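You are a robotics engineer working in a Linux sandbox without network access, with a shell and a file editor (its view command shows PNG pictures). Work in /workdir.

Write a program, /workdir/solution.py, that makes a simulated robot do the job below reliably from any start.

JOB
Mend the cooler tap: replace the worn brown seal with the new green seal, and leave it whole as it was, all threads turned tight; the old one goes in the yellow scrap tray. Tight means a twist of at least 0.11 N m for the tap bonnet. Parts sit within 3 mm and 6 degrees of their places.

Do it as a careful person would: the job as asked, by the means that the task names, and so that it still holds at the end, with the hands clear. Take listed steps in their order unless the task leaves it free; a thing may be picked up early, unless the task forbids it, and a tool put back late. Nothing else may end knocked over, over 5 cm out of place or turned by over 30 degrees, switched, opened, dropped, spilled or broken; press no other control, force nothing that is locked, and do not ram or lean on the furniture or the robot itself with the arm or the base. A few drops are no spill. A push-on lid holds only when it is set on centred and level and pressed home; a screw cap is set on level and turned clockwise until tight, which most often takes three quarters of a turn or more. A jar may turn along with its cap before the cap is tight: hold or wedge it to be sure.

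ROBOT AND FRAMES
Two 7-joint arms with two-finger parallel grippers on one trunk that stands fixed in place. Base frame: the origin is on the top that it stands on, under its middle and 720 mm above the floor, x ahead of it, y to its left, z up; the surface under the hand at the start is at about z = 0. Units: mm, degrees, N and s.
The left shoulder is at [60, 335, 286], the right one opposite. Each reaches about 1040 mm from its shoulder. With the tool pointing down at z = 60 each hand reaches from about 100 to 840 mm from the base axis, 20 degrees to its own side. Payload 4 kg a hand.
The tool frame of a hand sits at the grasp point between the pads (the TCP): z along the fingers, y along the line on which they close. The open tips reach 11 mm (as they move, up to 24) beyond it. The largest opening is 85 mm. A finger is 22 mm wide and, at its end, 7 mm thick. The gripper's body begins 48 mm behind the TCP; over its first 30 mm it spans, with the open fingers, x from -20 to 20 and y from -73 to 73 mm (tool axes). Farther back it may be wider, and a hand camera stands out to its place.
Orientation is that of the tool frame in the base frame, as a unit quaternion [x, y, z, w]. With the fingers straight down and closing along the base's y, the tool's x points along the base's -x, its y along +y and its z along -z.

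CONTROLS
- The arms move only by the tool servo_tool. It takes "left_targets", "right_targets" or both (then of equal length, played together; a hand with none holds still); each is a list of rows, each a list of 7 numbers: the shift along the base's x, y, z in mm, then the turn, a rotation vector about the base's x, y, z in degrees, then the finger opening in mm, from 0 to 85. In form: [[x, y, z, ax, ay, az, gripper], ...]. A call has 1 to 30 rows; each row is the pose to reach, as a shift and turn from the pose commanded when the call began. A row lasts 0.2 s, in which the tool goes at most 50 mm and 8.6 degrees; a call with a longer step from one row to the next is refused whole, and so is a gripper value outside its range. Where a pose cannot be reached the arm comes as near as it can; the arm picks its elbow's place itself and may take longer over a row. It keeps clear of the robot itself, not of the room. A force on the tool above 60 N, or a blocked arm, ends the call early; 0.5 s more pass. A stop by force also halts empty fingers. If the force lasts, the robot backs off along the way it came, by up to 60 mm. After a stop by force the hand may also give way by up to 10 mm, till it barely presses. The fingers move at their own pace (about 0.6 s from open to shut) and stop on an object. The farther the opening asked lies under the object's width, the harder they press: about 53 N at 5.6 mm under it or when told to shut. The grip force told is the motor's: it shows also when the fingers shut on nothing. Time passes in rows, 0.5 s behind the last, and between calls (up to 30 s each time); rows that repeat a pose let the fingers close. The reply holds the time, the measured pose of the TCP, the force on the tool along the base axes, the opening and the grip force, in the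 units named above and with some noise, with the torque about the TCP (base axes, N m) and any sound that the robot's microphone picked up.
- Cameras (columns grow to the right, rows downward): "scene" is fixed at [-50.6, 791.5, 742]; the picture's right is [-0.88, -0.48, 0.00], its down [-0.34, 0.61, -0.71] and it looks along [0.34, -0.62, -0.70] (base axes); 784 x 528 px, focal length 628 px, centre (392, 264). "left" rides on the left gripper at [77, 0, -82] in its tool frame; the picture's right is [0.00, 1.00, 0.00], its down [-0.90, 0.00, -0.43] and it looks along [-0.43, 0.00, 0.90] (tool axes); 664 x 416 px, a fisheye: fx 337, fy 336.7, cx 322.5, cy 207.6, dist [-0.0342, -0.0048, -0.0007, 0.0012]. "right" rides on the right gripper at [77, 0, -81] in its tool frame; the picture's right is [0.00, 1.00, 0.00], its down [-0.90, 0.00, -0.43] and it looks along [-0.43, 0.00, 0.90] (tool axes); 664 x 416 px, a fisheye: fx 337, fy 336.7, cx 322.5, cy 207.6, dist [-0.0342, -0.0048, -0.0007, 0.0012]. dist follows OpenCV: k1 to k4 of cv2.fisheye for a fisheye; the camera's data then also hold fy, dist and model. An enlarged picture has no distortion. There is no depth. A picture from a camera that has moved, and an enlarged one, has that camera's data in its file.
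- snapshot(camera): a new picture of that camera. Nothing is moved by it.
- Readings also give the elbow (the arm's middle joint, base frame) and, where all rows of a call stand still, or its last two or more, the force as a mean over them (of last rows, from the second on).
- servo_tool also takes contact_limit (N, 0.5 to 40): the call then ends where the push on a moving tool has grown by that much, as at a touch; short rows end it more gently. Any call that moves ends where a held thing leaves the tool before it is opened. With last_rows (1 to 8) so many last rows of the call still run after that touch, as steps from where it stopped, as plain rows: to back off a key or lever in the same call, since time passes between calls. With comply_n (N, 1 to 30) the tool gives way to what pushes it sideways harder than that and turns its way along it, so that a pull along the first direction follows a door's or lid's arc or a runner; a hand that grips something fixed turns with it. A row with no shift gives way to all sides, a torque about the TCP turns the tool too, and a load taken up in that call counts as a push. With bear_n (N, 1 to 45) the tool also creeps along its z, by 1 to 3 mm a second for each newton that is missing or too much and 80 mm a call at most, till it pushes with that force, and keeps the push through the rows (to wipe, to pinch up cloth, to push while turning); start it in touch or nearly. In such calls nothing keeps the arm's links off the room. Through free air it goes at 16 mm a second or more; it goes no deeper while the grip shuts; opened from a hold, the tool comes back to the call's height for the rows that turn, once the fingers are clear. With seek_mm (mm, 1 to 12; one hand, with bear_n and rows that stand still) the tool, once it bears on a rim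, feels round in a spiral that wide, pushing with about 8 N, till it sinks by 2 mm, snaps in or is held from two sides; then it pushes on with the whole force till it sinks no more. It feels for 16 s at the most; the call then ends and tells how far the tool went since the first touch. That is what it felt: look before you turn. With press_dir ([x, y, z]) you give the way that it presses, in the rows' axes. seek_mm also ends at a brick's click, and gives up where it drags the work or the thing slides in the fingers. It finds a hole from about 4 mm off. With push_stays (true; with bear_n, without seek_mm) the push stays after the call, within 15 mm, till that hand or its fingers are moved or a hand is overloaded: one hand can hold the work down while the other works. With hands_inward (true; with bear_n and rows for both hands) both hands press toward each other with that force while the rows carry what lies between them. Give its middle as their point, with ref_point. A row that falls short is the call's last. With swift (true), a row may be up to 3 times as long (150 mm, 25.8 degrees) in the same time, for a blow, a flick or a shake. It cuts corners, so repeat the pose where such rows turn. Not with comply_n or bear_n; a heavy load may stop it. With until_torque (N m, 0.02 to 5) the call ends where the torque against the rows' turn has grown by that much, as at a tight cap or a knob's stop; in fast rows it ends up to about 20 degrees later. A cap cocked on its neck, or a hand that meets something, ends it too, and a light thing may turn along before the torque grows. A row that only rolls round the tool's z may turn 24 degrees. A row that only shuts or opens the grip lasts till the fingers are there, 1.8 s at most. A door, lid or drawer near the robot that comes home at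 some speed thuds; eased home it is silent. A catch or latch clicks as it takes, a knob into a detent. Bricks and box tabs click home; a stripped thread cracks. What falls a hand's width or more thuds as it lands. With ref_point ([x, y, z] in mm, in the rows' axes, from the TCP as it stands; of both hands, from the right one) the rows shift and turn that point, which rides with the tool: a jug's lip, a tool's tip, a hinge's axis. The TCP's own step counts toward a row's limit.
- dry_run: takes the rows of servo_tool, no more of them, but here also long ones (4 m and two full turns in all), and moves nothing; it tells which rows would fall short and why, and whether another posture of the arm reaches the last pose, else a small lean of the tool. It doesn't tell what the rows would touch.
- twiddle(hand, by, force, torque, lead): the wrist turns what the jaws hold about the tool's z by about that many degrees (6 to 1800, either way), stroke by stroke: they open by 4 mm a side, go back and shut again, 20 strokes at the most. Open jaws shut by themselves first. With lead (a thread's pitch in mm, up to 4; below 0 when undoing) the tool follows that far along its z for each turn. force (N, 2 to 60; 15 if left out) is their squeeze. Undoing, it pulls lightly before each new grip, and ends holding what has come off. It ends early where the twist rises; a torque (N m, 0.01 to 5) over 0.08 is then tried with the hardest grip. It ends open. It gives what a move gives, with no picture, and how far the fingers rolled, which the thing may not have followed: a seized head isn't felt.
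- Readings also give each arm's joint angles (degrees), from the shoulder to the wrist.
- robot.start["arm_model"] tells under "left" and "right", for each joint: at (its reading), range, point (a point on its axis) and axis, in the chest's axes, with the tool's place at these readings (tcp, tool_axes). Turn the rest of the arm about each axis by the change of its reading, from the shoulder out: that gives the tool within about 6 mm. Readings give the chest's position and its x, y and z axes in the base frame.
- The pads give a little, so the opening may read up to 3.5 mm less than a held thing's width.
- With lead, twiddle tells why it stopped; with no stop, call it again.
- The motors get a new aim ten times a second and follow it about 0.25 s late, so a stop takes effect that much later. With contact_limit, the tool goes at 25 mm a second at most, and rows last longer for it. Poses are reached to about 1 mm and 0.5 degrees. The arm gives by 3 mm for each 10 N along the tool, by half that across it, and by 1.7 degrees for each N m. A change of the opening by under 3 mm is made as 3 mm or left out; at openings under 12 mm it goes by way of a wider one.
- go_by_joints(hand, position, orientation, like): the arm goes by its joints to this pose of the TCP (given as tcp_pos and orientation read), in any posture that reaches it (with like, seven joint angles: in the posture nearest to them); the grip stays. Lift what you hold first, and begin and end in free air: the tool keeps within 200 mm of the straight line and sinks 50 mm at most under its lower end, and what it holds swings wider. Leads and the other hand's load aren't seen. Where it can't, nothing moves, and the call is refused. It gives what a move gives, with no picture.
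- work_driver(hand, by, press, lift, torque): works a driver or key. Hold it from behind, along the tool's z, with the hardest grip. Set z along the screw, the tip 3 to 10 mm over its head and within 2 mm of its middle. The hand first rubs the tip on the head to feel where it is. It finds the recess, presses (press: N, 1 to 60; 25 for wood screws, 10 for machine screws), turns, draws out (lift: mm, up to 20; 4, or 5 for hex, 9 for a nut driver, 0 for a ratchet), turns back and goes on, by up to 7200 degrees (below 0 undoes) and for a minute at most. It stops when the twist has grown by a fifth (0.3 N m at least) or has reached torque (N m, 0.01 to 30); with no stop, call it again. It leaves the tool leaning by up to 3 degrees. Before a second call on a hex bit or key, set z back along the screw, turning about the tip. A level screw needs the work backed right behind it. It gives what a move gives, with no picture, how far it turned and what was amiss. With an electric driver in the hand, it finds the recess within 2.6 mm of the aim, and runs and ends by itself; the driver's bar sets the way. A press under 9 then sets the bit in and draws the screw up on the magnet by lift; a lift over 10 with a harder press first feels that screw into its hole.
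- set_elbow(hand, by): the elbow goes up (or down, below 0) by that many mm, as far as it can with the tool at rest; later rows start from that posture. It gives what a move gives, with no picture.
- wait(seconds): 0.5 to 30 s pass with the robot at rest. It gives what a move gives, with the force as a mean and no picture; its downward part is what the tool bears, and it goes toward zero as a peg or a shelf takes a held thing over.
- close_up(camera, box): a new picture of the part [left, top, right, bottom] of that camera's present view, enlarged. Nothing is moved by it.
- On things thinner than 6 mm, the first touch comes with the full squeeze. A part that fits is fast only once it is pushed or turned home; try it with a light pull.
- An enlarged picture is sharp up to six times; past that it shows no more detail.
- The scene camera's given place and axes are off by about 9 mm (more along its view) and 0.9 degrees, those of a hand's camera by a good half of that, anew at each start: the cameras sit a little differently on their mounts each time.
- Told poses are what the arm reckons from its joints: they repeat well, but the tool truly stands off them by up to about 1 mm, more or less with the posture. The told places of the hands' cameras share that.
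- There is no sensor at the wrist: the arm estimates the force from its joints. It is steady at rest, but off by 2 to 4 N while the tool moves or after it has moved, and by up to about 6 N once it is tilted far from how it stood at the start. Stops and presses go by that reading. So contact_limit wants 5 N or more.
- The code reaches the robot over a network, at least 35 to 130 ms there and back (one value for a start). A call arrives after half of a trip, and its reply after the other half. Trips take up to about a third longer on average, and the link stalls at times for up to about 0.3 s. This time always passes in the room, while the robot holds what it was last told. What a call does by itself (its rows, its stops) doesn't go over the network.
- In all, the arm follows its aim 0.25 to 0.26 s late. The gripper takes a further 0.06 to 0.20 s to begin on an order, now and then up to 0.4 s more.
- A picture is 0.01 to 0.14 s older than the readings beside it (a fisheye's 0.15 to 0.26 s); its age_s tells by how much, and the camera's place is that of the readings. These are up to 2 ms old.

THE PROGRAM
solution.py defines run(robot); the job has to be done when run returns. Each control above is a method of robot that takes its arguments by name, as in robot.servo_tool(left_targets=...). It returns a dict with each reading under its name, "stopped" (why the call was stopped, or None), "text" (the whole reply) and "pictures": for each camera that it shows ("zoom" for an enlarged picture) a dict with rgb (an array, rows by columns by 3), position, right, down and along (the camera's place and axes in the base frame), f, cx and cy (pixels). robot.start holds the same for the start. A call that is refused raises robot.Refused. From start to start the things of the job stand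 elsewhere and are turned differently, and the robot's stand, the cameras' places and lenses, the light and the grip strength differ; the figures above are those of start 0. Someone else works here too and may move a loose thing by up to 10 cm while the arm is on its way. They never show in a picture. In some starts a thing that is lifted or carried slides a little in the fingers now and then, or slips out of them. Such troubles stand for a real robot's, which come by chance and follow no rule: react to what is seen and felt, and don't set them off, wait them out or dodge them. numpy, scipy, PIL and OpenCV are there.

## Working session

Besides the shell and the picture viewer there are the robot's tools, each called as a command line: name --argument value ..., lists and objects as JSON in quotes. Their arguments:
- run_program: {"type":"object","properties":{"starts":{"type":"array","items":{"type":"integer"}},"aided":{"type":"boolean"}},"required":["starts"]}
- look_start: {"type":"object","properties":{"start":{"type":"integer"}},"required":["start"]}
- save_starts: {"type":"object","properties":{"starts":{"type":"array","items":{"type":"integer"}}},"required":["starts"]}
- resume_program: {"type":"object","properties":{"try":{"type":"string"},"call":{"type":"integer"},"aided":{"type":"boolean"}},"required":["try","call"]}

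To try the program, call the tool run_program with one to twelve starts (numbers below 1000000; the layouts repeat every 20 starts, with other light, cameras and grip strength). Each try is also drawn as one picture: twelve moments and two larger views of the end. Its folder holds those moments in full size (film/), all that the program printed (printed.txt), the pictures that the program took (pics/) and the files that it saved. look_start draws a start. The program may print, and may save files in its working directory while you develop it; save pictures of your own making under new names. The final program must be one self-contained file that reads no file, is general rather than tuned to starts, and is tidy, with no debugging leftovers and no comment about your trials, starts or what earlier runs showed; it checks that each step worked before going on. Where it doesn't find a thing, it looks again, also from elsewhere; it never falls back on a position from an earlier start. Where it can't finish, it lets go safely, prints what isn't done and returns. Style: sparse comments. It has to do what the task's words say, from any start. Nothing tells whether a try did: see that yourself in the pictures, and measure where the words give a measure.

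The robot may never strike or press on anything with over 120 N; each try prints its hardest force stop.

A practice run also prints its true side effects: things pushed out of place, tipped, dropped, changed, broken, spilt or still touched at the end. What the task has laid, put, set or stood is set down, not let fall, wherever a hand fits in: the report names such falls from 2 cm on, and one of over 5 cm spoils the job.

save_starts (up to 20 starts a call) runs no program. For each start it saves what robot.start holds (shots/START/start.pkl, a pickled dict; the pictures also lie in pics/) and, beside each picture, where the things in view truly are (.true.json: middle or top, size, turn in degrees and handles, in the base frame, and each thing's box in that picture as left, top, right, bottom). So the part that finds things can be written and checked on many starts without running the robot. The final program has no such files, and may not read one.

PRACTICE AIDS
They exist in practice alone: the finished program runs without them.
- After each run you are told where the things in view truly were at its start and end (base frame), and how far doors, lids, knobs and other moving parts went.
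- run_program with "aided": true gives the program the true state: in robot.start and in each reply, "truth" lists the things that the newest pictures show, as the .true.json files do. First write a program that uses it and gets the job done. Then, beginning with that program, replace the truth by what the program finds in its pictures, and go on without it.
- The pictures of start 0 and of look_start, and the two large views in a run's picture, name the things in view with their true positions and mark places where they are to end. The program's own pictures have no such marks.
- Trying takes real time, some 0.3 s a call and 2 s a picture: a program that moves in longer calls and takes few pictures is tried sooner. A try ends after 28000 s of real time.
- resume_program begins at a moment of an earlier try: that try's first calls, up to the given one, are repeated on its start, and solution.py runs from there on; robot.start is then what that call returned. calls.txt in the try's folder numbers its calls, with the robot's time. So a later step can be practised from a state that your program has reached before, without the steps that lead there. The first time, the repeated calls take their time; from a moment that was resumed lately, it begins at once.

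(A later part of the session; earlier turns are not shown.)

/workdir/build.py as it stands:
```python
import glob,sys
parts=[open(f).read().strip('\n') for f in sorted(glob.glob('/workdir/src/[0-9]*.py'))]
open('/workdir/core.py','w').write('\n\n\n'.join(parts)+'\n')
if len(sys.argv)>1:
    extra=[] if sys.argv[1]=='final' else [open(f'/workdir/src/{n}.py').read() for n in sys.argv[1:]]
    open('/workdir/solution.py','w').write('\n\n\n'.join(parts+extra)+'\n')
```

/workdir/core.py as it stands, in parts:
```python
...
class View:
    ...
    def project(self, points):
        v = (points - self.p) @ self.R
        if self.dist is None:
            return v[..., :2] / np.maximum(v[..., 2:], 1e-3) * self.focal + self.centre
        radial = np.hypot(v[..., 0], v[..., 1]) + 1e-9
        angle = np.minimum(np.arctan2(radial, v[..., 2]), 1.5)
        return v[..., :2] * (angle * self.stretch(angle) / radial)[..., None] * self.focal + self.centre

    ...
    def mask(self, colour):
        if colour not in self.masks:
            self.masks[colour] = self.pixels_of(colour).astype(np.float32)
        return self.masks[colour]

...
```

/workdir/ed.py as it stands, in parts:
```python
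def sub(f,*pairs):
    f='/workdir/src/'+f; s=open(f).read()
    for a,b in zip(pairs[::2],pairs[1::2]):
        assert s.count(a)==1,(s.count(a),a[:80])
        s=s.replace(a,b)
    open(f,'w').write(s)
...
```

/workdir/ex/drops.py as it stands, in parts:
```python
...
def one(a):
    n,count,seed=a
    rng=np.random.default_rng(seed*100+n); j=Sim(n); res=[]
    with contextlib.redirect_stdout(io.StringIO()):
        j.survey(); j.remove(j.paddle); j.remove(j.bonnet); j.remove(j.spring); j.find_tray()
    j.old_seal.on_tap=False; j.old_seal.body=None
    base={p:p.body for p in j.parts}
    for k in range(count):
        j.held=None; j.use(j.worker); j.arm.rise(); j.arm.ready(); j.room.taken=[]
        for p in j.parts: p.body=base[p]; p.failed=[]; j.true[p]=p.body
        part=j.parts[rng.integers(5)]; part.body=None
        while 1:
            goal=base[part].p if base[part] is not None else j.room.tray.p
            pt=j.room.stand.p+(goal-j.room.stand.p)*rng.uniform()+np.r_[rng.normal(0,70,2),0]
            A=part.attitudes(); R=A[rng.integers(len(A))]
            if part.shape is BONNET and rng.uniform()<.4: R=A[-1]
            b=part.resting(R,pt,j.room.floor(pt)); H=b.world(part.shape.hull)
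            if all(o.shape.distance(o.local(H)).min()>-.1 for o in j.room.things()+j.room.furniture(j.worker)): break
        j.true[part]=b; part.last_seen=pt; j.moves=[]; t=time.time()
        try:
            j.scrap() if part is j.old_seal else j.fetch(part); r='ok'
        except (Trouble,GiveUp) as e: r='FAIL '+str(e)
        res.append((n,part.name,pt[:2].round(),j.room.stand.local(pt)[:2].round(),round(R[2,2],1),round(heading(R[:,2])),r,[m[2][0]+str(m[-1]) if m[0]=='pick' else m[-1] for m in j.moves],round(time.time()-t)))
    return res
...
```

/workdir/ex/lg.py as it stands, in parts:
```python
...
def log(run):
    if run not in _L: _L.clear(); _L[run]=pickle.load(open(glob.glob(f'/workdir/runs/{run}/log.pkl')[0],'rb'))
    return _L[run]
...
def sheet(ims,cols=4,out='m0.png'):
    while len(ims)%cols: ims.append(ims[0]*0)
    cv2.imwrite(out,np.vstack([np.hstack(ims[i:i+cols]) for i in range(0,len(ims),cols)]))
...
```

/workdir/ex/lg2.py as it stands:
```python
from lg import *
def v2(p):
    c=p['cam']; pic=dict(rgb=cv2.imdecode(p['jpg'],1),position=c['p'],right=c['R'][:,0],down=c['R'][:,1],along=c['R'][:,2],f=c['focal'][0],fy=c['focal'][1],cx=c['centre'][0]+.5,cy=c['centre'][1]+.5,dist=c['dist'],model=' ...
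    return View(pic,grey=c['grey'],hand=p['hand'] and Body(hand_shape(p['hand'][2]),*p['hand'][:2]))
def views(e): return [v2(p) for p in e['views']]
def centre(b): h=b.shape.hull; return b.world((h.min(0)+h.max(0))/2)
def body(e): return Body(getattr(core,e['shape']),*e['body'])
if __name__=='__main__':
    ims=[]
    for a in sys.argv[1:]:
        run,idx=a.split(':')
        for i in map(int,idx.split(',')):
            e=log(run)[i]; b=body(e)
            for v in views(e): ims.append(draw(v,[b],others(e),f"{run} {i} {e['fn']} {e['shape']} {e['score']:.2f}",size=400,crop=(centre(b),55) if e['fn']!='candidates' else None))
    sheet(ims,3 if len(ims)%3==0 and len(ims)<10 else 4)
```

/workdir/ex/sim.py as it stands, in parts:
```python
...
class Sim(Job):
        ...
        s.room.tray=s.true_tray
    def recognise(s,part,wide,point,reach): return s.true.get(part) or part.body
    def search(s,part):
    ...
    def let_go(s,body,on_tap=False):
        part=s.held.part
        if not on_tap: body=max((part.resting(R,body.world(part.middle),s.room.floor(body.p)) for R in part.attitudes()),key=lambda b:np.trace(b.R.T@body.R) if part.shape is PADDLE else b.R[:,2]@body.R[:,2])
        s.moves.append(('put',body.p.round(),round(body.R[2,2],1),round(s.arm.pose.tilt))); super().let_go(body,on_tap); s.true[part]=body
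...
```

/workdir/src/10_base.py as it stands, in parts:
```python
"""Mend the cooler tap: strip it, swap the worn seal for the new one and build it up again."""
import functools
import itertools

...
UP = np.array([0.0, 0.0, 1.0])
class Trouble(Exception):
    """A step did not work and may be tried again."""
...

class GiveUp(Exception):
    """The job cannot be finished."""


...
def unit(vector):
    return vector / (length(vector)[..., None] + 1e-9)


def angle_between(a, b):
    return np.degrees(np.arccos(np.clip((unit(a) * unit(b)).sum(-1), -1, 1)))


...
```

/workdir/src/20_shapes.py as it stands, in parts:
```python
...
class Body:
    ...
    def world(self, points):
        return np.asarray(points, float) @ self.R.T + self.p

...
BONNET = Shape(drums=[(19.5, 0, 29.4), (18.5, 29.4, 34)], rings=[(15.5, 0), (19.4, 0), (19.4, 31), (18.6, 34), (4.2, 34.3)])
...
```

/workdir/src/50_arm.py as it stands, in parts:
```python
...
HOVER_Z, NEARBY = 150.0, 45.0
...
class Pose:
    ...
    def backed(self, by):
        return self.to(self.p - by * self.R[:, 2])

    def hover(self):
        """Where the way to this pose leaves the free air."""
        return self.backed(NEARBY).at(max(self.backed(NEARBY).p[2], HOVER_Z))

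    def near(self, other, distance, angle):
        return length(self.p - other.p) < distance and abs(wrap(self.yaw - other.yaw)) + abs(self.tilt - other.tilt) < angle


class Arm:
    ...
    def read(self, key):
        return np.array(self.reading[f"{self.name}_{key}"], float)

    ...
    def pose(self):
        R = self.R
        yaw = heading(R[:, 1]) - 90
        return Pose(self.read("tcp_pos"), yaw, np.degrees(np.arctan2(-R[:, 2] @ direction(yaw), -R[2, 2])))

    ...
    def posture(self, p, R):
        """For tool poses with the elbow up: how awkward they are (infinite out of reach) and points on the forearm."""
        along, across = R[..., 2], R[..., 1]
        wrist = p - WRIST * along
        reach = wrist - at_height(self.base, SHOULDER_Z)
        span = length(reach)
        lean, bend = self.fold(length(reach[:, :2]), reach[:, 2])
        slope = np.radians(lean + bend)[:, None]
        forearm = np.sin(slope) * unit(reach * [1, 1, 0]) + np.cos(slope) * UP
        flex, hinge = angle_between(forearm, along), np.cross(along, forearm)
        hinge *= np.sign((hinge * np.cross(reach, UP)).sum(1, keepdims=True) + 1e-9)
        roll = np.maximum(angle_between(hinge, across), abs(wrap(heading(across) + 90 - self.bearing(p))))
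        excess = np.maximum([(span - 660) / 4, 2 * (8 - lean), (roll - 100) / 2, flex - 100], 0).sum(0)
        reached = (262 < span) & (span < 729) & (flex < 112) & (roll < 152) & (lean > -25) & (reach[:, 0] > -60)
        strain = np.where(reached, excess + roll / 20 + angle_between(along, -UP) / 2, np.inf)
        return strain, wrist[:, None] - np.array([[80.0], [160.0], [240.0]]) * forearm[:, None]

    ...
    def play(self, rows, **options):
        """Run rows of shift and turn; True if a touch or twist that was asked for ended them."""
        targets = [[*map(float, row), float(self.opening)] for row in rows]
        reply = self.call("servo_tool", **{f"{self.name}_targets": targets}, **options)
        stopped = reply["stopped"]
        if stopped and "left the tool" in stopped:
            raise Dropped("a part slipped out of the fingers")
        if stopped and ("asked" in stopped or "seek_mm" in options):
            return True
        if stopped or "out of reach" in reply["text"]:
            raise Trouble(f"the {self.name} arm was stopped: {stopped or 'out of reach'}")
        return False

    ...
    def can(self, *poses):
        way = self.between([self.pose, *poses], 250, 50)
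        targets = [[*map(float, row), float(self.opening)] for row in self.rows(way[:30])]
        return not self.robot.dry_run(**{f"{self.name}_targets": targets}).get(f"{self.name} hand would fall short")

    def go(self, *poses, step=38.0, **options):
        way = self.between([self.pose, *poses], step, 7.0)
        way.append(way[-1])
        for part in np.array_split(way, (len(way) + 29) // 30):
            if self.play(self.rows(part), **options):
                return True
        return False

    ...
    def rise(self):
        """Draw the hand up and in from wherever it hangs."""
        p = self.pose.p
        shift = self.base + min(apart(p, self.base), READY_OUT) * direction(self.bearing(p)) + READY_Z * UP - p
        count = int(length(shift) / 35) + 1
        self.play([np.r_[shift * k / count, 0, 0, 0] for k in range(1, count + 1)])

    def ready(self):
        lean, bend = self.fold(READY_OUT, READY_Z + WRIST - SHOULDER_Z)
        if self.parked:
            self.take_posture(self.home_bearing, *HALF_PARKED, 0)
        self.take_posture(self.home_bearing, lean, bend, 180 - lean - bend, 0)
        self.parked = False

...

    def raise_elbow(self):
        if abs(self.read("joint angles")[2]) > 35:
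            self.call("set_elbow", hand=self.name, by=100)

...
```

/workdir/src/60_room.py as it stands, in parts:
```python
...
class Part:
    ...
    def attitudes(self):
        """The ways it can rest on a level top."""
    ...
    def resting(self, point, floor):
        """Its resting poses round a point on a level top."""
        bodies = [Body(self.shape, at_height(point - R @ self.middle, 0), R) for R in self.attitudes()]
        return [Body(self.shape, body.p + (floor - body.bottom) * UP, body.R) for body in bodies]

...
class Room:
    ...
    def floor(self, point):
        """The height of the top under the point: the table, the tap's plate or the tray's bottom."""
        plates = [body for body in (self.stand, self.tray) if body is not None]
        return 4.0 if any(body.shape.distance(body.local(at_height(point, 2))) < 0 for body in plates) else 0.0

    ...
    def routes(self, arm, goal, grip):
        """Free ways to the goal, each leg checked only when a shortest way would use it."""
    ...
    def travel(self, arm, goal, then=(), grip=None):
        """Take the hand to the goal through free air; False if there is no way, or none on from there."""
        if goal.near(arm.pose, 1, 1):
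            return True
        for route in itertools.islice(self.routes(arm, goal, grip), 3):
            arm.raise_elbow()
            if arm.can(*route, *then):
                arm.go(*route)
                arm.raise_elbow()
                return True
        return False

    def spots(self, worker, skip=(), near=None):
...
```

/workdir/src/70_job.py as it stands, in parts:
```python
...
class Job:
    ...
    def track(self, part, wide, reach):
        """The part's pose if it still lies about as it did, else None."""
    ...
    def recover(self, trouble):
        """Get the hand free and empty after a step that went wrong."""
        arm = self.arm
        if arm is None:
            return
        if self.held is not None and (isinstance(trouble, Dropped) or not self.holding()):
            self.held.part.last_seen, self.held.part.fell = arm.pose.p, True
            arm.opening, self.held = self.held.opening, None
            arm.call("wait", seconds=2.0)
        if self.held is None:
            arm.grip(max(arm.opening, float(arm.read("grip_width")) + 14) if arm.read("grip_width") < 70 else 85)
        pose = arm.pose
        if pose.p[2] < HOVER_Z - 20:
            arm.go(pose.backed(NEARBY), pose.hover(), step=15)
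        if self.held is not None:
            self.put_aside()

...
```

```bash
cd /workdir && for s in 42 46; do echo == $s; grep -v "^\[.*fit \|dry " runs/028_start$s/printed.txt | cut -c1-230 | awk '!seen[substr($0,14)]++' | tail -45; done
```

```text
== 42
done: put the spring in
[  491 #311] pick -> False right [348.5 -62.8 150.4] 2 0  | 
[  520 #325] pick -> True right [174.6 -88.2 150.7] -95 0  | tap bonnet [175.0, -88.0, 135.0] tilt 90 yaw 59.0
[  538 #331] servo_tool {'contact_limit': 7} right [525.6, -181.0, 34.7] F [1.0, -2.7, 0.1] Tz -0.14 w 37.6 [ 24  44  10  98 -11  39 -23] stopped in row 10 (right hand): TOUCH  
[  541 #333] set_down -> True right [ 525.6 -182.   150.5] -33 0  | tap bonnet [527.0, -179.0, 20.0] tilt 90 yaw 74.0
[  566 #352] search -> None right [ 526.4 -178.5  149.6] -108 0  | tap bonnet [527.0, -179.0, 20.0] tilt 90 yaw 74.0
[  603 #368] pick -> True right [ 481.2 -165.8  149.9] -38 54  | tap bonnet [492.0, -169.0, 140.0] tilt 90 yaw 74.0
[  617 #376] servo_tool {'contact_limit': 7} right [529.7, -183.1, 28.1] F [1.4, -0.8, 0.8] Tz -0.04 w 38.4 [  -7   76  -47   54 -155  -93  137] stopped in row 11 (right hand): TOUCH  
[  621 #378] set_down -> True right [ 554.2 -189.7  149.6] -31 -36  | tap bonnet [520.0, -181.0, 17.0] tilt 0 yaw 124.0
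[  655 #402] search -> None right [ 519.9 -180.6  147.7] -108 0  | tap bonnet [520.0, -181.0, 17.0] tilt 0 yaw 124.0
[  680 #417] pick -> True right [ 520.1 -180.1  150. ] -93 0  | tap bonnet [520.0, -181.0, 137.0] tilt 0 yaw 125.0
[  698 #426] servo_tool {'contact_limit': 7} right [349.4, -62.3, 90.6] F [2.4, -1.3, -1.3] Tz -0.06 w 38.0 [  11   39  -46  113 -141  -45  145] stopped in row 23 (right hand): TOUCH  
[  705 #427] servo_tool {'seek_mm': 4} right [349.3, -62.4, 90.5] F [0.6, -0.5, -1.5] Tz -0.08 w 37.6 [  10   39  -47  113 -140  -45  144] stopped in row 5 (right hand): it sank and bears again, or is held from two sides  
[  705 #427] insert -> [349.2 -62.6  91.8] right [349.3 -62.4  90.5] 3 0  | tap bonnet [350.0, -62.0, 78.0] tilt 0 yaw -118.0
[  705 #427] strokes -> (-120.0, 120.0) right [349.3 -62.4  90.5] 3 0  | tap bonnet [350.0, -62.0, 78.0] tilt 0 yaw -118.0
[  716 #431] servo_tool {} right [348.3, -62.1, 86.2] F [1.1, -0.5, -1.9] Tz -0.08 w 53.6 [   5   96 -117  113  -95 -117  175]   OOR
the right arm was stopped: out of reach; trying again
[  728 #440] strokes -> (-120.0, 120.0) right [349.5 -62.4 150.1] 2 0  | 
[  742 #444] servo_tool {} right [348.8, -61.4, 92.2] F [1.1, 4.9, -2.0] Tz 0.03 w 37.6 [   5   96 -118  113  -96 -117  176]   OOR
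[  754 #453] strokes -> (-120.0, 120.0) right [348.9 -62.9 149.5] 3 0  | 
[  768 #457] servo_tool {} right [349.8, -63.6, 92.9] F [1.1, -1.5, -0.2] Tz -0.05 w 38.8 [   5   95 -118  113  -96 -118  175]   OOR
[  780 #466] strokes -> (-120.0, 120.0) right [350.1 -62.7 150.3] 3 0  | 
[  794 #470] servo_tool {} right [348.4, -62.5, 92.1] F [2.5, -0.2, -1.2] Tz 0.04 w 38.4 [   5   95 -117  113  -96 -118  175]   OOR
[  802 #476] strokes -> (-120.0, 120.0) right [349.6 -62.8 150.3] 2 0  | 
[  816 #480] servo_tool {} right [348.7, -62.2, 93.5] F [2.9, -1.1, 1.6] Tz -0.13 w 38.0 [   5   95 -118  113  -96 -117  175]   OOR
[  827 #488] strokes -> (-120.0, 120.0) right [349.4 -62.8 149.6] 2 0  | 
[  841 #492] servo_tool {} right [349.1, -62.7, 92.7] F [1.5, -1.9, 1.3] Tz -0.19 w 38.8 [   6   95 -117  113  -96 -118  175]   OOR
[  853 #501] strokes -> (-120.0, 120.0) right [349.7 -62.7 149.7] 2 0  | 
[  867 #505] servo_tool {} right [349.7, -62.8, 92.8] F [0.4, -2.9, 2.4] Tz -0.59 w 38.8 [   5   95 -117  113  -96 -118  174]   OOR
[  879 #514] strokes -> (-120.0, 120.0) right [350.1 -62.9 150.5] 3 0  | 
[  893 #518] servo_tool {} right [349.9, -62.7, 93.1] F [-0.6, -2.6, 0.0] Tz -0.83 w 38.8 [   5   95 -118  113  -96 -118  174]   OOR
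[  905 #527] strokes -> (-120.0, 120.0) right [349.6 -62.1 149.4] 2 0  | 
[  919 #531] servo_tool {} right [350.1, -63.4, 93.5] F [1.2, -3.2, 1.7] Tz -0.64 w 38.8 [   5   95 -118  113  -96 -117  175]   OOR
[  930 #540] strokes -> (-120.0, 120.0) right [348.9 -63.  149.9] 2 0  | 
[  944 #544] servo_tool {} right [349.8, -62.9, 92.4] F [3.6, -1.8, 0.9] Tz -0.66 w 38.8 [   5   96 -118  113  -96 -118  174]   OOR
[  956 #553] strokes -> (-120.0, 120.0) right [349.2 -62.5 150.2] 2 0  | 
[  970 #557] servo_tool {} right [350.1, -63.6, 92.6] F [3.1, -1.0, 1.1] Tz -0.7 w 38.8 [   5   95 -117  113  -96 -118  174]   OOR
[  983 #566] strokes -> (-120.0, 120.0) right [349.4 -61.7 150.2] 2 0  | 
[  997 #570] servo_tool {} right [350.1, -62.8, 92.8] F [4.2, -0.6, 1.8] Tz -0.67 w 38.8 [   5   95 -118  113  -96 -117  174]   OOR
[ 1023 #583] servo_tool {} right [349.8, -63.2, 93.1] F [3.2, -0.3, 1.9] Tz -0.71 w 38.8 [   5   95 -117  113  -96 -117  175]   OOR
[ 1032 #590] strokes -> (-120.0, 120.0) right [349.6 -62.6 150.1] 2 0  | 
[ 1046 #594] servo_tool {} right [349.6, -62.4, 93.1] F [3.0, -1.6, 1.9] Tz -0.82 w 38.8 [   5   95 -117  112  -96 -117  174]   OOR
Stopped: the right arm was stopped: out of reach. Not done: screw the bonnet tight, press the paddle on.
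[ 1056 #600] END real 1456 | blue tap paddle [349.0, -238.0, 10.0] tilt 0 yaw -34.0 tap bonnet [350.0, -62.0, 78.0] tilt 0 yaw -157.0 tap spring [349.0, -63.0, 70.0] tilt 180 yaw -93.0 worn brown seal [571.0, -42.0, 35.0] tilt 0 y
                                                                                                                                                                                                                                      
== 46
[  712 #474] search -> None right [419.9 -11.3 183.4] 3 25  | new green seal [472.0, 62.0, 10.0] tilt 90 yaw -177.0
[  712 #474] pick -> False right [419.9 -11.3 183.4] 3 25  | 
[  769 #492] pick -> True right [474.3  42.4 149.8] -129 0  | new green seal [473.0, 62.0, 133.0] tilt 90 yaw -177.0
[  783 #499] servo_tool {'contact_limit': 7} right [562.1, -12.9, 27.5] F [0.4, -0.1, 2.1] Tz 0.34 w 16.8 [  19   58  -27   72 -152  -56  100] stopped in row 10 (right hand): TOUCH  
[  787 #501] set_down -> True right [563.1 -12.5 150.3] -62 0  | new green seal [543.0, -3.0, 10.0] tilt 90 yaw -120.0
[  804 #533] search -> None right [489.5 -32.6 184. ] -19 25  | new green seal [543.0, -3.0, 10.0] tilt 90 yaw -120.0
[  834 #554] pick -> True right [521.2  11.  150.1] -67 46  | new green seal [515.0, 13.0, 134.0] tilt 91 yaw -119.0
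[  846 #564] servo_tool {'contact_limit': 7} right [215.8, 199.9, 25.1] F [-0.3, 0.1, 0.5] Tz 0.32 w 16.8 [  35   84  -64   56 -155  -81  105] stopped in row 11 (right hand): TOUCH  
[  849 #566] set_down -> True right [247.3 199.3 150.4] -71 -44  | new green seal [199.0, 199.0, 31.0] tilt 0 yaw -146.0
[  887 #617] search -> None right [180.  127.6 183.5] 0 25  | new green seal [199.0, 199.0, 31.0] tilt 0 yaw -146.0
[  911 #632] pick -> True right [201.  200.2 150.3] 0 0  | new green seal [201.0, 199.0, 127.0] tilt 0 yaw -146.0
[  928 #643] servo_tool {'contact_limit': 7} right [288.3, 300.5, 93.5] F [-0.6, 0.0, 1.9] Tz 0.11 w 5.5 [  58   67  -42   43 -141  -80  169] stopped in row 17 (right hand): TOUCH  
[  928 #643] insert -> [288.2 300.2  93.5] right [288.3 300.5  93.5] 5 0  | new green seal [288.0, 299.0, 71.0] tilt 0 yaw -145.0
done: put the new seal in
[  960 #667] pick -> True right [441.1 -20.9 149.9] 6 0  | tap spring [441.0, -21.0, 128.0] tilt 0 yaw -113.0
[  978 #677] servo_tool {'contact_limit': 7} right [289.8, 300.1, 91.2] F [0.6, 0.2, 2.9] Tz 0.19 w 13.9 [  57   67  -44   45 -139  -78  168] stopped in row 23 (right hand): TOUCH  
[  978 #677] insert -> [289.3 299.4  91.7] right [289.8 300.1  91.2] 5 1  | tap spring [289.0, 300.0, 70.0] tilt 0 yaw -83.0
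done: put the spring in
[ 1010 #701] pick -> True right [161.3  20.5 149.7] 1 0  | tap bonnet [161.0, 20.0, 136.0] tilt 0 yaw -42.0
[ 1031 #714] servo_tool {'contact_limit': 7} right [289.0, 299.4, 95.0] F [0.7, 0.5, 2.4] Tz 0.09 w 38.9 [  58   67  -43   44 -140  -80  168] stopped in row 22 (right hand): TOUCH  
[ 1039 #715] servo_tool {'seek_mm': 4} right [288.3, 300.5, 91.7] F [0.5, -0.4, 2.4] Tz 0.13 w 38.9 [  58   67  -44   43 -139  -80  168] stopped in row 5 (right hand): it sank and bears again, or is held from two sides  
[ 1039 #715] insert -> [288.9 299.7  92. ] right [288.3 300.5  91.7] 5 0  | tap bonnet [288.0, 300.0, 78.0] tilt 0 yaw -42.0
[ 1039 #715] strokes -> (-120.0, 120.0) right [288.3 300.5  91.7] 5 0  | tap bonnet [288.0, 300.0, 78.0] tilt 0 yaw -42.0
[ 1049 #719] servo_tool {} right [288.0, 300.2, 86.8] F [-0.1, 0.8, 0.9] Tz 0.11 w 53.6 [ 52  82 -93  44 -93 -98 175]   OOR
the right arm was stopped: out of reach; trying again
[ 1051 #721] servo_tool {} right [289.0, 299.6, 94.5] F [0.0, 0.2, 0.7] Tz 0.1 w 67.6 [  53   83  -97   44  -90 -100  175]   OOR
[ 1053 #723] servo_tool {} right [290.0, 298.5, 101.6] F [0.6, -0.5, 0.5] Tz 0.06 w 81.5 [  52   82  -97   43  -90 -100  176]   OOR
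[ 1055 #725] servo_tool {} right [290.8, 297.6, 116.5] F [-0.6, 0.2, -0.5] Tz 0.09 w 85.3 [  53   81  -98   42  -91 -102  175]   OOR
[ 1057 #727] servo_tool {} right [291.2, 296.4, 129.0] F [0.7, -0.4, -0.9] Tz 0.11 w 85.3 [  53   81 -100   42  -89 -103  176]   OOR
[ 1058 #729] servo_tool {} right [291.5, 295.9, 139.4] F [-0.7, 0.6, 0.8] Tz 0.04 w 85.3 [  54   82 -105   41  -84 -106  175]   OOR
[ 1068 #737] strokes -> (-120.0, 120.0) right [289.6 300.3 149.2] 5 0  | 
[ 1082 #741] servo_tool {} right [288.4, 300.9, 92.0] F [0.4, 4.0, 1.3] Tz 0.05 w 38.9 [  52   84  -99   44  -88 -100  175]   OOR
[ 1084 #743] servo_tool {} right [289.9, 298.9, 108.0] F [-1.0, 0.5, 0.8] Tz -0.06 w 52.8 [  53   84 -104   44  -84 -104  175]   OOR
[ 1086 #745] servo_tool {} right [290.4, 298.8, 115.0] F [-1.2, 0.7, 1.4] Tz 0.01 w 66.7 [  53   83 -104   43  -84 -104  175]   OOR
[ 1088 #747] servo_tool {} right [291.6, 297.2, 128.4] F [0.8, 0.4, 0.6] Tz -0.03 w 80.9 [  53   81  -99   42  -90 -103  176]   OOR
[ 1090 #749] servo_tool {} right [291.5, 297.0, 135.3] F [0.4, 0.4, -0.7] Tz 0.02 w 85.3 [  53   80  -99   41  -90 -103  176]   OOR
[ 1100 #757] strokes -> (-120.0, 120.0) right [289.3 299.9 150.1] 5 0  | 
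[ 1113 #761] servo_tool {} right [288.7, 299.9, 91.0] F [-0.3, 2.3, 1.3] Tz 0.12 w 38.9 [  52   85 -103   44  -84 -102  175]   OOR
[ 1115 #763] servo_tool {} right [289.9, 298.3, 108.1] F [1.0, 0.2, 1.5] Tz -0.07 w 52.8 [  53   84 -103   44  -85 -103  175]   OOR
[ 1117 #765] servo_tool {} right [291.7, 296.9, 117.8] F [-1.0, 1.3, 0.0] Tz -0.01 w 66.7 [  53   84 -105   43  -83 -105  175]   OOR
Stopped: the right arm was stopped: out of reach. Not done: screw the bonnet tight, press the paddle on.
[ 1119 #767] servo_tool {} right [293.1, 296.5, 128.7] F [0.7, -0.8, 0.4] Tz 0.14 w 80.9 [  53   82 -105   42  -84 -105  175]   OOR
the hand could not be drawn back: the right arm was stopped: out of reach
[ 1119 #767] END real 1566 | blue tap paddle [140.0, 153.0, 10.0] tilt 0 yaw -71.0 tap bonnet [288.0, 300.0, 78.0] tilt 0 yaw 123.0 tap spring [289.0, 300.0, 70.0] tilt 0 yaw -83.0 worn brown seal [308.0, 81.0, 35.0] tilt 0 yaw -1
                                                                                                                                                                                                                                      
```

```bash
cd /workdir && cat > /tmp/e1.py <<'E'
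from ed import *
sub('10_base.py','import functools\n','import contextlib\nimport functools\n',
'''class GiveUp(Exception):''','''class OutOfReach(Trouble):
    """The arm fell short of a pose."""


class GiveUp(Exception):''')
sub('50_arm.py','''        flex, hinge = angle_between(forearm, along), np.cross(along, forearm)
        hinge *= np.sign((hinge * np.cross(reach, UP)).sum(1, keepdims=True) + 1e-9)
''','''        flex, hinge = angle_between(forearm, along), np.cross(along, forearm)
        # The wrist flips over where the hand comes into line with the forearm, or bends back beyond it.
        crook = np.degrees(np.arctan2((hinge * unit(np.cross(reach, UP))).sum(1), (forearm * along).sum(1)))
''','''(roll - 100) / 2, flex - 100], 0).sum(0)
        reached = (262 < span) & (span < 729) & (flex < 112) & (roll < 152) & (lean > -25) & (reach[:, 0] > -60)
''','''(roll - 100) / 2, flex - 100, 15 - crook], 0).sum(0)
        reached = (262 < span) & (span < 729) & (crook > 5) & (flex < 112) & (roll < 152) & (lean > -25) & (reach[:, 0] > -60)
''','''        if stopped or "out of reach" in reply["text"]:
            raise Trouble(f"the {self.name} arm was stopped: {stopped or 'out of reach'}")
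''','''        if stopped:
            raise Trouble(f"the {self.name} arm was stopped: {stopped}")
        if "out of reach" in reply["text"] and np.any(rows):
            raise OutOfReach(f"the {self.name} arm fell short")
''','''        self.play([np.r_[shift * k / count, 0, 0, 0] for k in range(1, count + 1)])
''','''        with contextlib.suppress(OutOfReach):
            self.play([np.r_[shift * k / count, 0, 0, 0] for k in range(1, count + 1)])
''','''    def raise_elbow(self):
        if abs''','''    def unwind(self):
        """Take an arm whose joints have wound up back to the plain posture, high over the bench."""
        self.rise()
        self.ready()

    def straighten(self):
        if np.abs(self.read("joint angles")[[2, 4]]).max() > 115:
            self.unwind()
        elif abs''')
sub('60_room.py','''        if goal.near(arm.pose, 1, 1):
            return True
        for route in itertools.islice(self.routes(arm, goal, grip), 3):
            arm.raise_elbow()
            if arm.can(*route, *then):
                arm.go(*route)
                arm.raise_elbow()
                return True
        return False
''','''        arm.straighten()
        if goal.near(arm.pose, 1, 1):
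            return True
        for route in itertools.islice(self.routes(arm, goal, grip), 3):
            if arm.can(*route, *then):
                arm.go(*route)
                arm.straighten()
                if not goal.near(arm.pose, 30, 10):
                    raise Trouble(f"the {arm.name} arm wound up on its way")
                return True
        return False
''')
sub('70_job.py','''            arm.go(pose.backed(NEARBY), pose.hover(), step=15)
        if self.held''','''            with contextlib.suppress(OutOfReach):
                arm.go(pose.backed(NEARBY), pose.hover(), step=15)
        if isinstance(trouble, OutOfReach):
            arm.unwind()
        if self.held''')
sub('../ex/sim.py',"    def recognise(s,part,wide,point,reach): return s.true.get(part) or part.body","    def track(s,part,wide,reach): return s.true.get(part) or part.body",
"max((part.resting(R,body.world(part.middle),s.room.floor(body.p)) for R in part.attitudes()),key","max(part.resting(body.world(part.middle),s.room.floor(body.p)),key")
sub('../ex/drops.py','''A=part.attitudes(); R=A[rng.integers(len(A))]
            if part.shape is BONNET and rng.uniform()<.4: R=A[-1]
            b=part.resting(R,pt,j.room.floor(pt));''','''A=part.resting(pt,j.room.floor(pt)); b=A[rng.integers(len(A))]
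            if part.shape is BONNET and rng.uniform()<.4: b=A[-1]
            R=b.R;''','p.failed=[];','p.failed=[]; p.fell=False;')
E
PYTHONPATH=. python3 /tmp/e1.py && python3 build.py && python3 ex/lg2.py 028_start49:291,292,320,321 && cd ex && time python3 sim.py 0 1 2 5 7 10
```

```text
0 right ok 13s 18 [([140, 158], 0), ([420, 20], 0), ([380, -40], 0), ([258, 80], 0), ([380, 80], 30)] ['r30']
1 right ok 15s 18 [([300, 140], 0), ([280, 260], 0), ([340, -100], 0), ([340, -200], 0), ([208, -220], -15)] ['r-15']
2 right ok 14s 16 [([360, -200], 0), ([480, -180], 0), ([200, -80], 0), ([570, -42], 0)] []
5 right ok 15s 18 [([160, 158], 0), ([460, 40], 0), ([160, 20], 0), ([308, 80], 0), ([420, 160], 15)] ['r15']
7 left ok 14s 18 [([240, -200], 0), ([260, -140], 0), ([140, -160], 0), ([320, -240], 0), ([258, -570], 0)] ['r0']
10 left ok 10s 16 [([240, -338], 0), ([260, 100], 0), ([300, -40], 0), ([183, -132], 0)] []
real	0m41.467s
user	1m19.884s
sys	0m0.593s
```

View /workdir/m0.png

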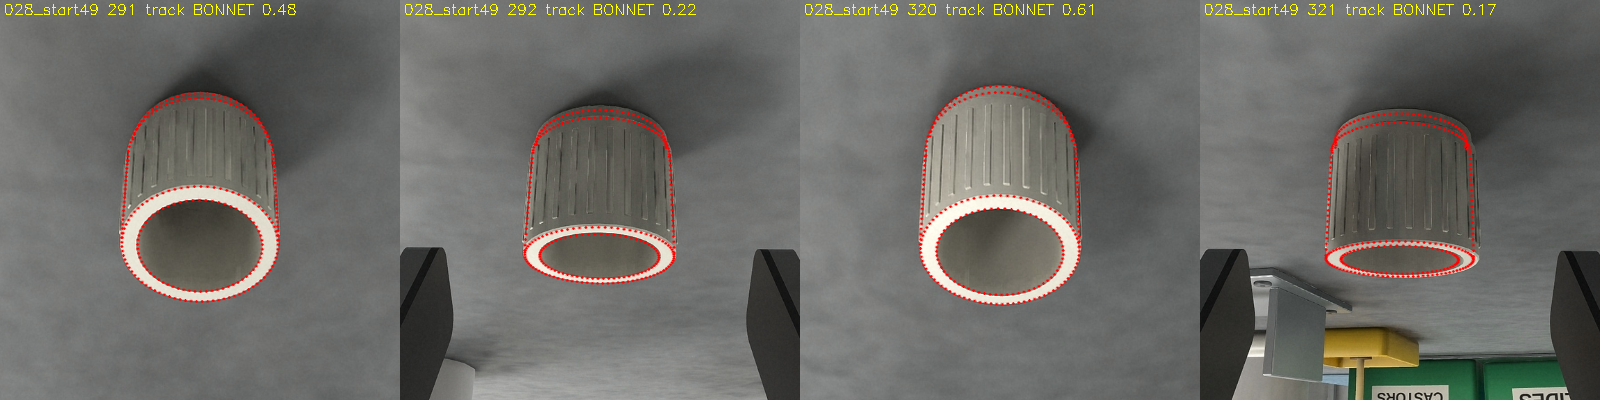

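```bash
cd /workdir && for s in 49 40; do echo == $s; grep -E "PROVOKED|MOVED|fit (inspect|cand)|search ->|trying again|Stopped" runs/028_start$s/printed.txt | cut -c1-190 | head -70; done
```

```text
== 49
a part slipped out of the fingers; trying again
[   87 #60] fit candidates PADDLE 1 144 p [ 84.3 -38.5   0. ] yaw 90.0 tilt 0 score 0.59 err [ 0.3 -0.8 -0.4] 177.0 0 cpu 1.2 log 3
[   87 #60] fit candidates PADDLE 1 144 p [ 84.3 -38.5   0. ] yaw 90.0 tilt 0 score 0.59 err [ 0.3 -0.8 -0.4] 177.0 0 cpu 1.0 log 4
[  108 #76] fit inspect PADDLE 3 144 p [ 83.8 -38.    0. ] yaw 87.3 tilt 0 score 0.67 err [ 0.7 -0.3 -0.4] 177.0 0 cpu 4.4 log 5
[  108 #76] search -> None left [132.2 -30.6 125.9] 64 -25  | blue tap paddle [84.0, -17.0, 10.0] tilt 0 yaw 177.0
[  199 #121] servo_tool {} left [299.9, 140.6, 48.3] F [1.3, 0.2, 0.4] Tz -0.03 w 61.6 [ 46  29  10 132 -15  20 -83] PROVOKED: the held thing left the tool  
a part slipped out of the fingers; trying again
[  208 #128] fit candidates BONNET 1 38 p [242.3  16.6  23.5] yaw 160.0 tilt 90 score 0.31 err [-136.7 -168.6    6.5] -135.0 180 cpu 0.4 log 8
[  208 #128] fit candidates BONNET 1 38 p [182.2  53.8  23.5] yaw -30.0 tilt 90 score 0.22 err [-166.1 -145.8    6.5] -135.0 180 cpu 0.5 log 9
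[  208 #128] fit candidates BONNET 1 38 p [174.   60.4  23.5] yaw -90.0 tilt 90 score 0.2 err [-189.  -147.7    6.5] -135.0 180 cpu 0.5 log 11
[  208 #128] fit candidates BONNET 1 38 p [127.7  44.6  19.5] yaw 0.0 tilt 90 score 0.19 err [-218.3 -146.4    2.5] -135.0 180 cpu 0.4 log 15
[  236 #143] fit inspect BONNET 3 38 p [260.9  30.7  23.5] yaw 179.5 tilt 90 score 0.17 err [-119.1 -160.1    6.5] -135.0 180 cpu 2.6 log 31
[  236 #143] fit inspect BONNET 3 400 p [258.7  37.3   5.6] yaw -90.3 tilt 85 score 0.38 err [-121.2 -153.9  -10. ] -135.0 180 cpu 73.0 log 32
[  279 #158] fit inspect BONNET 3 38 p [174.6  30.3   4. ] yaw -0.1 tilt 0 score 0.04 err [-188.4 -160.7    4. ] -135.0 180 cpu 2.9 log 33
[  279 #158] fit inspect BONNET 3 400 p [179.9  54.7  16.4] yaw 108.8 tilt 109 score 0.2 err [-183.  -152.4   -6.1] -135.0 180 cpu 85.2 log 34
[  321 #173] fit inspect BONNET 3 38 p [184.3  61.8  23.5] yaw -85.1 tilt 90 score 0.07 err [-177.3 -146.2    6.5] -135.0 180 cpu 2.9 log 35
[  321 #173] fit inspect BONNET 3 400 p [179.8  54.5  17.4] yaw 111.9 tilt 108 score 0.22 err [-183.1 -152.6   -5. ] -135.0 180 cpu 96.7 log 36
[  321 #174] fit candidates BONNET 1 38 p [298.3 123.4  19.5] yaw 100.0 tilt 90 score 0.3 err [-67.7 -50.9   2.5] -135.0 180 cpu 0.3 log 37
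[  321 #174] fit candidates BONNET 1 38 p [304.2 124.3  19.5] yaw 100.0 tilt 90 score 0.3 err [-61.8 -50.    2.5] -135.0 180 cpu 0.3 log 38
[  321 #174] fit candidates BONNET 1 38 p [292.5 122.6  19.5] yaw 100.0 tilt 90 score 0.29 err [-73.5 -51.7   2.5] -135.0 180 cpu 0.3 log 39
[  321 #174] fit candidates BONNET 1 38 p [307.   90.6  19.5] yaw 100.0 tilt 90 score 0.15 err [-59.  -83.7   2.5] -135.0 180 cpu 0.3 log 40
[  321 #174] fit candidates BONNET 1 38 p [322.4 171.9  19.5] yaw 120.0 tilt 90 score 0.22 err [-49.1  -4.4   2.5] -135.0 180 cpu 0.3 log 41
[  321 #174] fit candidates BONNET 1 38 p [333.3 110.3  19.5] yaw 30.0 tilt 90 score 0.18 err [-15.  -72.2   2.5] -135.0 180 cpu 0.3 log 42
[  321 #174] fit candidates BONNET 1 38 p [244.7  84.4  19.5] yaw 120.0 tilt 90 score 0.24 err [-126.8  -91.9    2.5] -135.0 180 cpu 0.3 log 43
[  321 #174] fit candidates BONNET 1 38 p [292.  160.5  19.5] yaw 100.0 tilt 90 score 0.19 err [-74.  -13.8   2.5] -135.0 180 cpu 0.3 log 44
[  321 #174] fit candidates BONNET 1 38 p [334.  108.9  19.5] yaw 30.0 tilt 90 score 0.18 err [-14.3 -73.6   2.5] -135.0 180 cpu 0.3 log 45
[  321 #174] fit candidates BONNET 1 38 p [361.  156.8  19.5] yaw 130.0 tilt 90 score 0.24 err [-12.9 -21.2   2.5] -135.0 180 cpu 0.3 log 46
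[  321 #174] fit candidates BONNET 1 38 p [360.5 156.3  19.5] yaw 130.0 tilt 90 score 0.24 err [-13.4 -21.6   2.5] -135.0 180 cpu 0.3 log 47
[  321 #174] fit candidates BONNET 1 38 p [261.9 121.4  19.5] yaw 90.0 tilt 90 score 0.18 err [-101.1  -52.6    2.5] -135.0 180 cpu 0.3 log 49
[  321 #174] fit candidates BONNET 1 38 p [296.6 195.5  19.5] yaw -70.0 tilt 90 score 0.21 err [-60.6 -11.5   2.5] -135.0 180 cpu 0.3 log 51
[  321 #174] fit candidates BONNET 1 38 p [333.4 109.9  19.5] yaw 30.0 tilt 90 score 0.18 err [-14.9 -72.6   2.5] -135.0 180 cpu 0.3 log 53
[  321 #174] fit candidates BONNET 1 38 p [332.4 178.   19.5] yaw 120.0 tilt 90 score 0.24 err [-39.1   1.7   2.5] -135.0 180 cpu 0.3 log 54
[  321 #174] fit candidates BONNET 1 38 p [228.2  73.9  19.5] yaw 130.0 tilt 90 score 0.31 err [-145.7 -104.     2.5] -135.0 180 cpu 0.3 log 55
[  321 #174] fit candidates BONNET 1 38 p [216.4 168.1  19.5] yaw 20.0 tilt 90 score 0.15 err [-130.6  -17.     2.5] -135.0 180 cpu 0.3 log 56
[  321 #174] fit candidates BONNET 1 38 p [332.4 178.   19.5] yaw 120.0 tilt 90 score 0.24 err [-39.1   1.7   2.5] -135.0 180 cpu 0.3 log 58
[  362 #178] fit candidates BONNET 1 38 p [170.4  48.4  23.5] yaw -30.0 tilt 90 score 0.18 err [-177.9 -151.2    6.5] -135.0 180 cpu 0.4 log 62
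[  362 #178] fit candidates BONNET 1 38 p [188.8  13.9  23.5] yaw 170.0 tilt 90 score 0.16 err [-190.9 -174.2    6.5] -135.0 180 cpu 0.4 log 65
[  362 #178] fit candidates BONNET 1 38 p [211.4 -24.9  23.5] yaw 0.0 tilt 90 score 0.32 err [-134.6 -215.9    6.5] -135.0 180 cpu 0.3 log 70
[  362 #178] fit candidates BONNET 1 38 p [149.1 344.1  19.5] yaw -140.0 tilt 90 score 0.2 err [-227.   142.2    2.5] -135.0 180 cpu 0.5 log 72
[  362 #178] fit candidates BONNET 1 38 p [152.7 340.   19.5] yaw -140.0 tilt 90 score 0.2 err [-223.3  138.     2.5] -135.0 180 cpu 0.5 log 75
[  390 #193] fit inspect BONNET 3 38 p [193.7 -62.5  23.5] yaw 88.4 tilt 90 score 0.12 err [-168.8 -236.5    6.5] -135.0 180 cpu 2.6 log 85
[  390 #193] fit inspect BONNET 3 400 p [187.8 -63.5  47.4] yaw -179.3 tilt 86 score 0.26 err [-175.1 -237.6   31.5] -135.0 180 cpu 75.4 log 86
[  440 #210] fit inspect BONNET 3 38 p [115.1 339.2  19.5] yaw 47.6 tilt 90 score 0.03 err [-236.5  160.8    2.5] -135.0 180 cpu 2.8 log 87
[  440 #210] fit inspect BONNET 3 400 p [137.1 360.1  -9.3] yaw 49.2 tilt 47 score 0.1 err [-236.9  163.2  -14.7] -135.0 180 cpu 82.6 log 88
[  475 #214] fit candidates BONNET 1 38 p [174.6  26.4  23.5] yaw 90.0 tilt 90 score 0.22 err [-188.4 -147.7    6.5] -135.0 180 cpu 0.5 log 93
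[  475 #214] fit candidates BONNET 1 38 p [174.7  26.4  23.5] yaw 90.0 tilt 90 score 0.22 err [-188.3 -147.6    6.5] -135.0 180 cpu 0.4 log 98
[  475 #214] fit candidates BONNET 1 38 p [199.1 -11.5  23.5] yaw -50.0 tilt 90 score 0.19 err [-153.  -215.5    6.5] -135.0 180 cpu 0.4 log 105
[  475 #214] fit candidates BONNET 1 38 p [147.4 348.8  19.5] yaw -140.0 tilt 90 score 0.2 err [-228.7  146.9    2.5] -135.0 180 cpu 0.4 log 109
[  475 #214] fit candidates BONNET 1 38 p [242.8  31.5  23.5] yaw 90.0 tilt 90 score 0.24 err [-120.2 -142.5    6.5] -135.0 180 cpu 0.4 log 111
[  501 #229] fit inspect BONNET 3 38 p [228.2  59.1  23.5] yaw -89.6 tilt 90 score 0.1 err [-134.7 -148.9    6.5] -135.0 180 cpu 2.4 log 113
[  501 #229] fit inspect BONNET 3 400 p [220.2  23.   27.4] yaw -60.6 tilt 21 score 0.1 err [-136.8 -168.8   26.2] -135.0 180 cpu 47.4 log 114
[  536 #233] fit candidates BONNET 1 38 p [340.8 220.9  19.5] yaw -50.0 tilt 90 score 0.26 err [-11.2  16.8   2.5] -135.0 180 cpu 0.4 log 118
[  536 #233] fit candidates BONNET 1 38 p [208.4  59.8  23.5] yaw -90.0 tilt 90 score 0.35 err [-154.6 -148.2    6.5] -135.0 180 cpu 0.4 log 123
[  536 #233] fit candidates BONNET 1 38 p [189.2  59.9  23.5] yaw -90.0 tilt 90 score 0.28 err [-173.8 -148.2    6.5] -135.0 180 cpu 0.4 log 128
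[  536 #233] fit candidates BONNET 1 38 p [140.2  20.9  19.5] yaw -150.0 tilt 90 score 0.17 err [-237.5 -178.6    2.5] -135.0 180 cpu 0.4 log 134
[  548 #237] fit candidates BONNET 1 38 p [123.2  24.2   4. ] yaw 0.0 tilt 0 score 0.34 err [-239.8 -166.8    4. ] -135.0 180 cpu 0.4 log 151
[  572 #252] fit inspect BONNET 3 38 p [158.1 311.2  19.5] yaw 76.3 tilt 90 score 0.02 err [-200.9  136.8    2.5] -135.0 180 cpu 3.0 log 163
[  572 #252] fit inspect BONNET 3 400 p [213.  323.4  36.3] yaw 20.8 tilt 32 score 0.13 err [-150.   141.4   33.7] -135.0 180 cpu 102.7 log 164
[  606 #256] fit candidates BONNET 1 38 p [168.8  49.6  23.5] yaw -20.0 tilt 90 score 0.29 err [-178.2 -147.2    6.5] -135.0 180 cpu 0.5 log 165
[  606 #256] fit candidates BONNET 1 38 p [169.4  25.5  23.5] yaw 90.0 tilt 90 score 0.18 err [-193.6 -148.5    6.5] -135.0 180 cpu 0.4 log 166
[  606 #256] fit candidates BONNET 1 38 p [169.7 -13.2  23.5] yaw 90.0 tilt 90 score 0.21 err [-193.3 -187.2    6.5] -135.0 180 cpu 0.4 log 167
[  606 #256] fit candidates BONNET 1 38 p [103.6  23.4  34. ] yaw 0.0 tilt 180 score 0.17 err [-259.4 -167.6    0. ] -135.0 180 cpu 0.4 log 170
[  606 #256] fit candidates BONNET 1 38 p [260.3  47.5  23.5] yaw 180.0 tilt 90 score 0.26 err [-119.7 -143.5    6.5] -135.0 180 cpu 0.4 log 175
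[  606 #256] fit candidates BONNET 1 38 p [221.2  10.9  23.5] yaw -100.0 tilt 90 score 0.36 err [-144.8 -196.8    6.5] -135.0 180 cpu 0.3 log 179
[  606 #256] fit candidates BONNET 1 38 p [   2.8 -123.4   19.5] yaw -40.0 tilt 90 score 0.17 err [-347.1 -325.4    2.5] -135.0 180 cpu 0.4 log 188
[  637 #272] fit inspect BONNET 3 38 p [223.6  34.4  23.5] yaw -90.1 tilt 90 score 0.07 err [-139.4 -173.6    6.5] -135.0 180 cpu 2.5 log 189
[  637 #272] fit inspect BONNET 3 400 p [196.   26.6  63.6] yaw -162.1 tilt 119 score 0.19 err [-167.  -179.4   38.4] -135.0 180 cpu 66.3 log 190
[  671 #276] fit candidates BONNET 1 38 p [162.5  24.3  23.5] yaw 90.0 tilt 90 score 0.18 err [-200.5 -149.7    6.5] -135.0 180 cpu 0.5 log 191
[  671 #276] fit candidates BONNET 1 38 p [146.6  18.8  23.5] yaw 0.0 tilt 90 score 0.19 err [-199.4 -172.2    6.5] -135.0 180 cpu 0.4 log 192
[  671 #276] fit candidates BONNET 1 38 p [178.3 -23.3  23.5] yaw 180.0 tilt 90 score 0.23 err [-201.7 -214.3    6.5] -135.0 180 cpu 0.4 log 194
== 40
[  235 #142] servo_tool {} right [258.4, 78.8, 189.8] F [1.3, 0.2, 0.3] Tz 0.08 w 28.8 [75 26 16 96 -8 59  4] PROVOKED: the held thing left the tool thud 
a part slipped out of the fingers; trying again
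[  241 #148] fit candidates SEAL 1 73 p [260.2  59.3  14.5] yaw -100.0 tilt 90 score 0.34 err [ -2.1  -1.8 -10.5] -123.0 64 cpu 0.6 log 5
[  261 #168] fit inspect SEAL 3 73 p [258.9  58.6  14.5] yaw -89.0 tilt 90 score 0.17 err [  2.5  -2.9 -10.5] -123.0 64 cpu 3.0 log 7
[  261 #168] fit inspect SEAL 3 400 p [259.   50.6  17.2] yaw 155.7 tilt 176 score 0.35 err [  0.1  18.8 -38.2] -123.0 64 cpu 30.0 log 8
[  261 #169] fit candidates SEAL 1 73 p [272.7  42.5  18.7] yaw -130.0 tilt 101 score 0.27 err [ 34.9  34.5 -12.1] -123.0 64 cpu 0.5 log 9
[  294 #173] fit candidates SEAL 1 73 p [263.1  57.2  18.7] yaw 70.0 tilt 101 score 0.31 err [ -4.2  -2.  -12.1] -123.0 64 cpu 0.6 log 10
[  298 #177] fit candidates SEAL 1 73 p [262.9  58.   14.5] yaw -120.0 tilt 90 score 0.29 err [ -9.3   0.6 -10.5] -123.0 64 cpu 0.6 log 11
[  301 #181] fit candidates SEAL 1 73 p [241.3  42.4  18.7] yaw 160.0 tilt 101 score 0.21 err [ 12.4   1.2 -12.1] -123.0 64 cpu 0.6 log 12
[  301 #181] fit candidates SEAL 1 73 p [239.5 135.6  14.5] yaw -100.0 tilt 90 score 0.24 err [-22.8  74.5 -10.5] -123.0 64 cpu 0.6 log 13
[  320 #201] fit inspect SEAL 3 73 p [236.2 133.2  18.7] yaw 86.0 tilt 101 score 0.03 err [-22.9  72.3 -12.1] -123.0 64 cpu 2.6 log 15
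[  320 #201] fit inspect SEAL 3 400 p [229.7 135.9   8.5] yaw 175.1 tilt 106 score 0.04 err [-32.1  76.  -24.8] -123.0 64 cpu 11.5 log 16
[  343 #206] fit candidates SEAL 1 73 p [255.7  61.8  14.5] yaw -90.0 tilt 90 score 0.29 err [ -1.3   0.3 -10.5] -123.0 64 cpu 0.6 log 17
[  354 #214] fit candidates SEAL 1 73 p [256.2  60.2  18.7] yaw 100.0 tilt 101 score 0.38 err [  4.4  -0.3 -12.1] -123.0 64 cpu 0.5 log 18
[  358 #218] fit candidates SEAL 1 73 p [262.5  57.3  18.7] yaw 70.0 tilt 101 score 0.33 err [ -4.7  -1.8 -12.1] -123.0 64 cpu 0.5 log 19
Stopped: the worn seal is not to be found. Not done: scrap the worn seal, put the new seal in, put the spring in, screw the bonnet tight, press the paddle on.
```

```bash
cd /workdir && cat ex/lg.py; (cd ex && timeout 560 python3 drops.py 10 1 > /tmp/drops.txt; grep -c " ok " /tmp/drops.txt; grep FAIL /tmp/drops.txt | cut -c1-220; wc -l /tmp/drops.txt)
```

```text
import sys,pickle,glob,time; sys.path.insert(0,'/workdir')
import core
from core import *
np.set_printoptions(suppress=True,precision=1,linewidth=200)
_L={}
def log(run):
    if run not in _L: _L.clear(); _L[run]=pickle.load(open(glob.glob(f'/workdir/runs/{run}/log.pkl')[0],'rb'))
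    return _L[run]
def view(e):
    c=e['cam']; pic=dict(rgb=cv2.imdecode(e['jpg'],1),position=c['p'],right=c['R'][:,0],down=c['R'][:,1],along=c['R'][:,2],f=c['focal'][0],fy=c['focal'][1],cx=c['centre'][0]+.5,cy=c['centre'][1]+.5,dist=c['dist'],model='fisheye' if c['dist'] is not None else None)
    return View(pic,grey=c['grey'],hand=Body(hand_shape(e['hand'][2]),*e['hand'][:2]))
def others(e): return [Body(getattr(core,n),p,R) for n,p,R in e['others']]
def draw(v,bodies,oth=(),txt='',size=490,col=(0,0,255),crop=None):
    im=(v.rgb-3).astype(np.uint8)[...,::-1].copy()
    if crop is not None:
        c=v.project(np.array(crop[0],float)); h=v.focal[0]*crop[1]/length(crop[0]-v.p); o=c-h; k=size/(2*h)
    else: o=np.zeros(2); k=size/max(v.size)
    im=cv2.warpAffine(im,np.array([[k,0,-k*o[0]],[0,k,-k*o[1]]]),(size,size),flags=cv2.INTER_LINEAR)
    for b in bodies:
        P=b.world(b.shape.edges(b.local(v.p),1.5)[0]); ok=v.shows(P)
        for q in oth: ok&=~q.hides(P,v.p)
        for u in (v.project(P[ok])-o)*k: cv2.circle(im,tuple(np.round(u*16).astype(int)),12,col,-1,cv2.LINE_AA,4)
    cv2.putText(im,txt,(3,14),0,.5,(0,255,255),1); return im
def sheet(ims,cols=4,out='m0.png'):
    while len(ims)%cols: ims.append(ims[0]*0)
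    cv2.imwrite(out,np.vstack([np.hstack(ims[i:i+cols]) for i in range(0,len(ims),cols)]))
if __name__=='__main__':
    ims=[]
    for a in sys.argv[1:]:
        run,idx=a.split(':')
        for i in map(int,idx.split(',')):
            e=log(run)[i]; b=Body(getattr(core,e['shape']),*e['body']); h=b.shape.hull
            ims.append(draw(view(e),[b],others(e),f"{run} {i} {e['fn']} {e['shape']} {e['score']:.2f}",crop=(b.world((h.min(0)+h.max(0))/2),48) if e['shape']!='TRAY' else None))
    sheet(ims)
60
60 /tmp/drops.txt
```

```bash
cd /workdir && cat > ex/cv.py <<'E'
from lg2 import *
# candidate views: picture + mask + truth
ims=[]
for a in sys.argv[1:]:
    run,idx=a.split(':')
    for i in map(int,idx.split(',')):
        e=log(run)[i]; v=views(e)[0]; im=(v.rgb-3).astype(np.uint8)[...,::-1].copy()
        m=v.mask(e['colour'])>0; im[m]=im[m]*.6+np.array([0,0,100])
        cv2.circle(im,tuple(v.project(np.array(e['truth']['centre'],float)).astype(int)),25,(0,255,0),1)
        cv2.putText(im,f'{run} {i}',(3,14),0,.5,(0,255,255),1); ims.append(cv2.resize(im,(664,416)))
sheet(ims,2)
E
python3 ex/cv.py 028_start49:8,37,62,93,118,165
```

```text
(no output)
```

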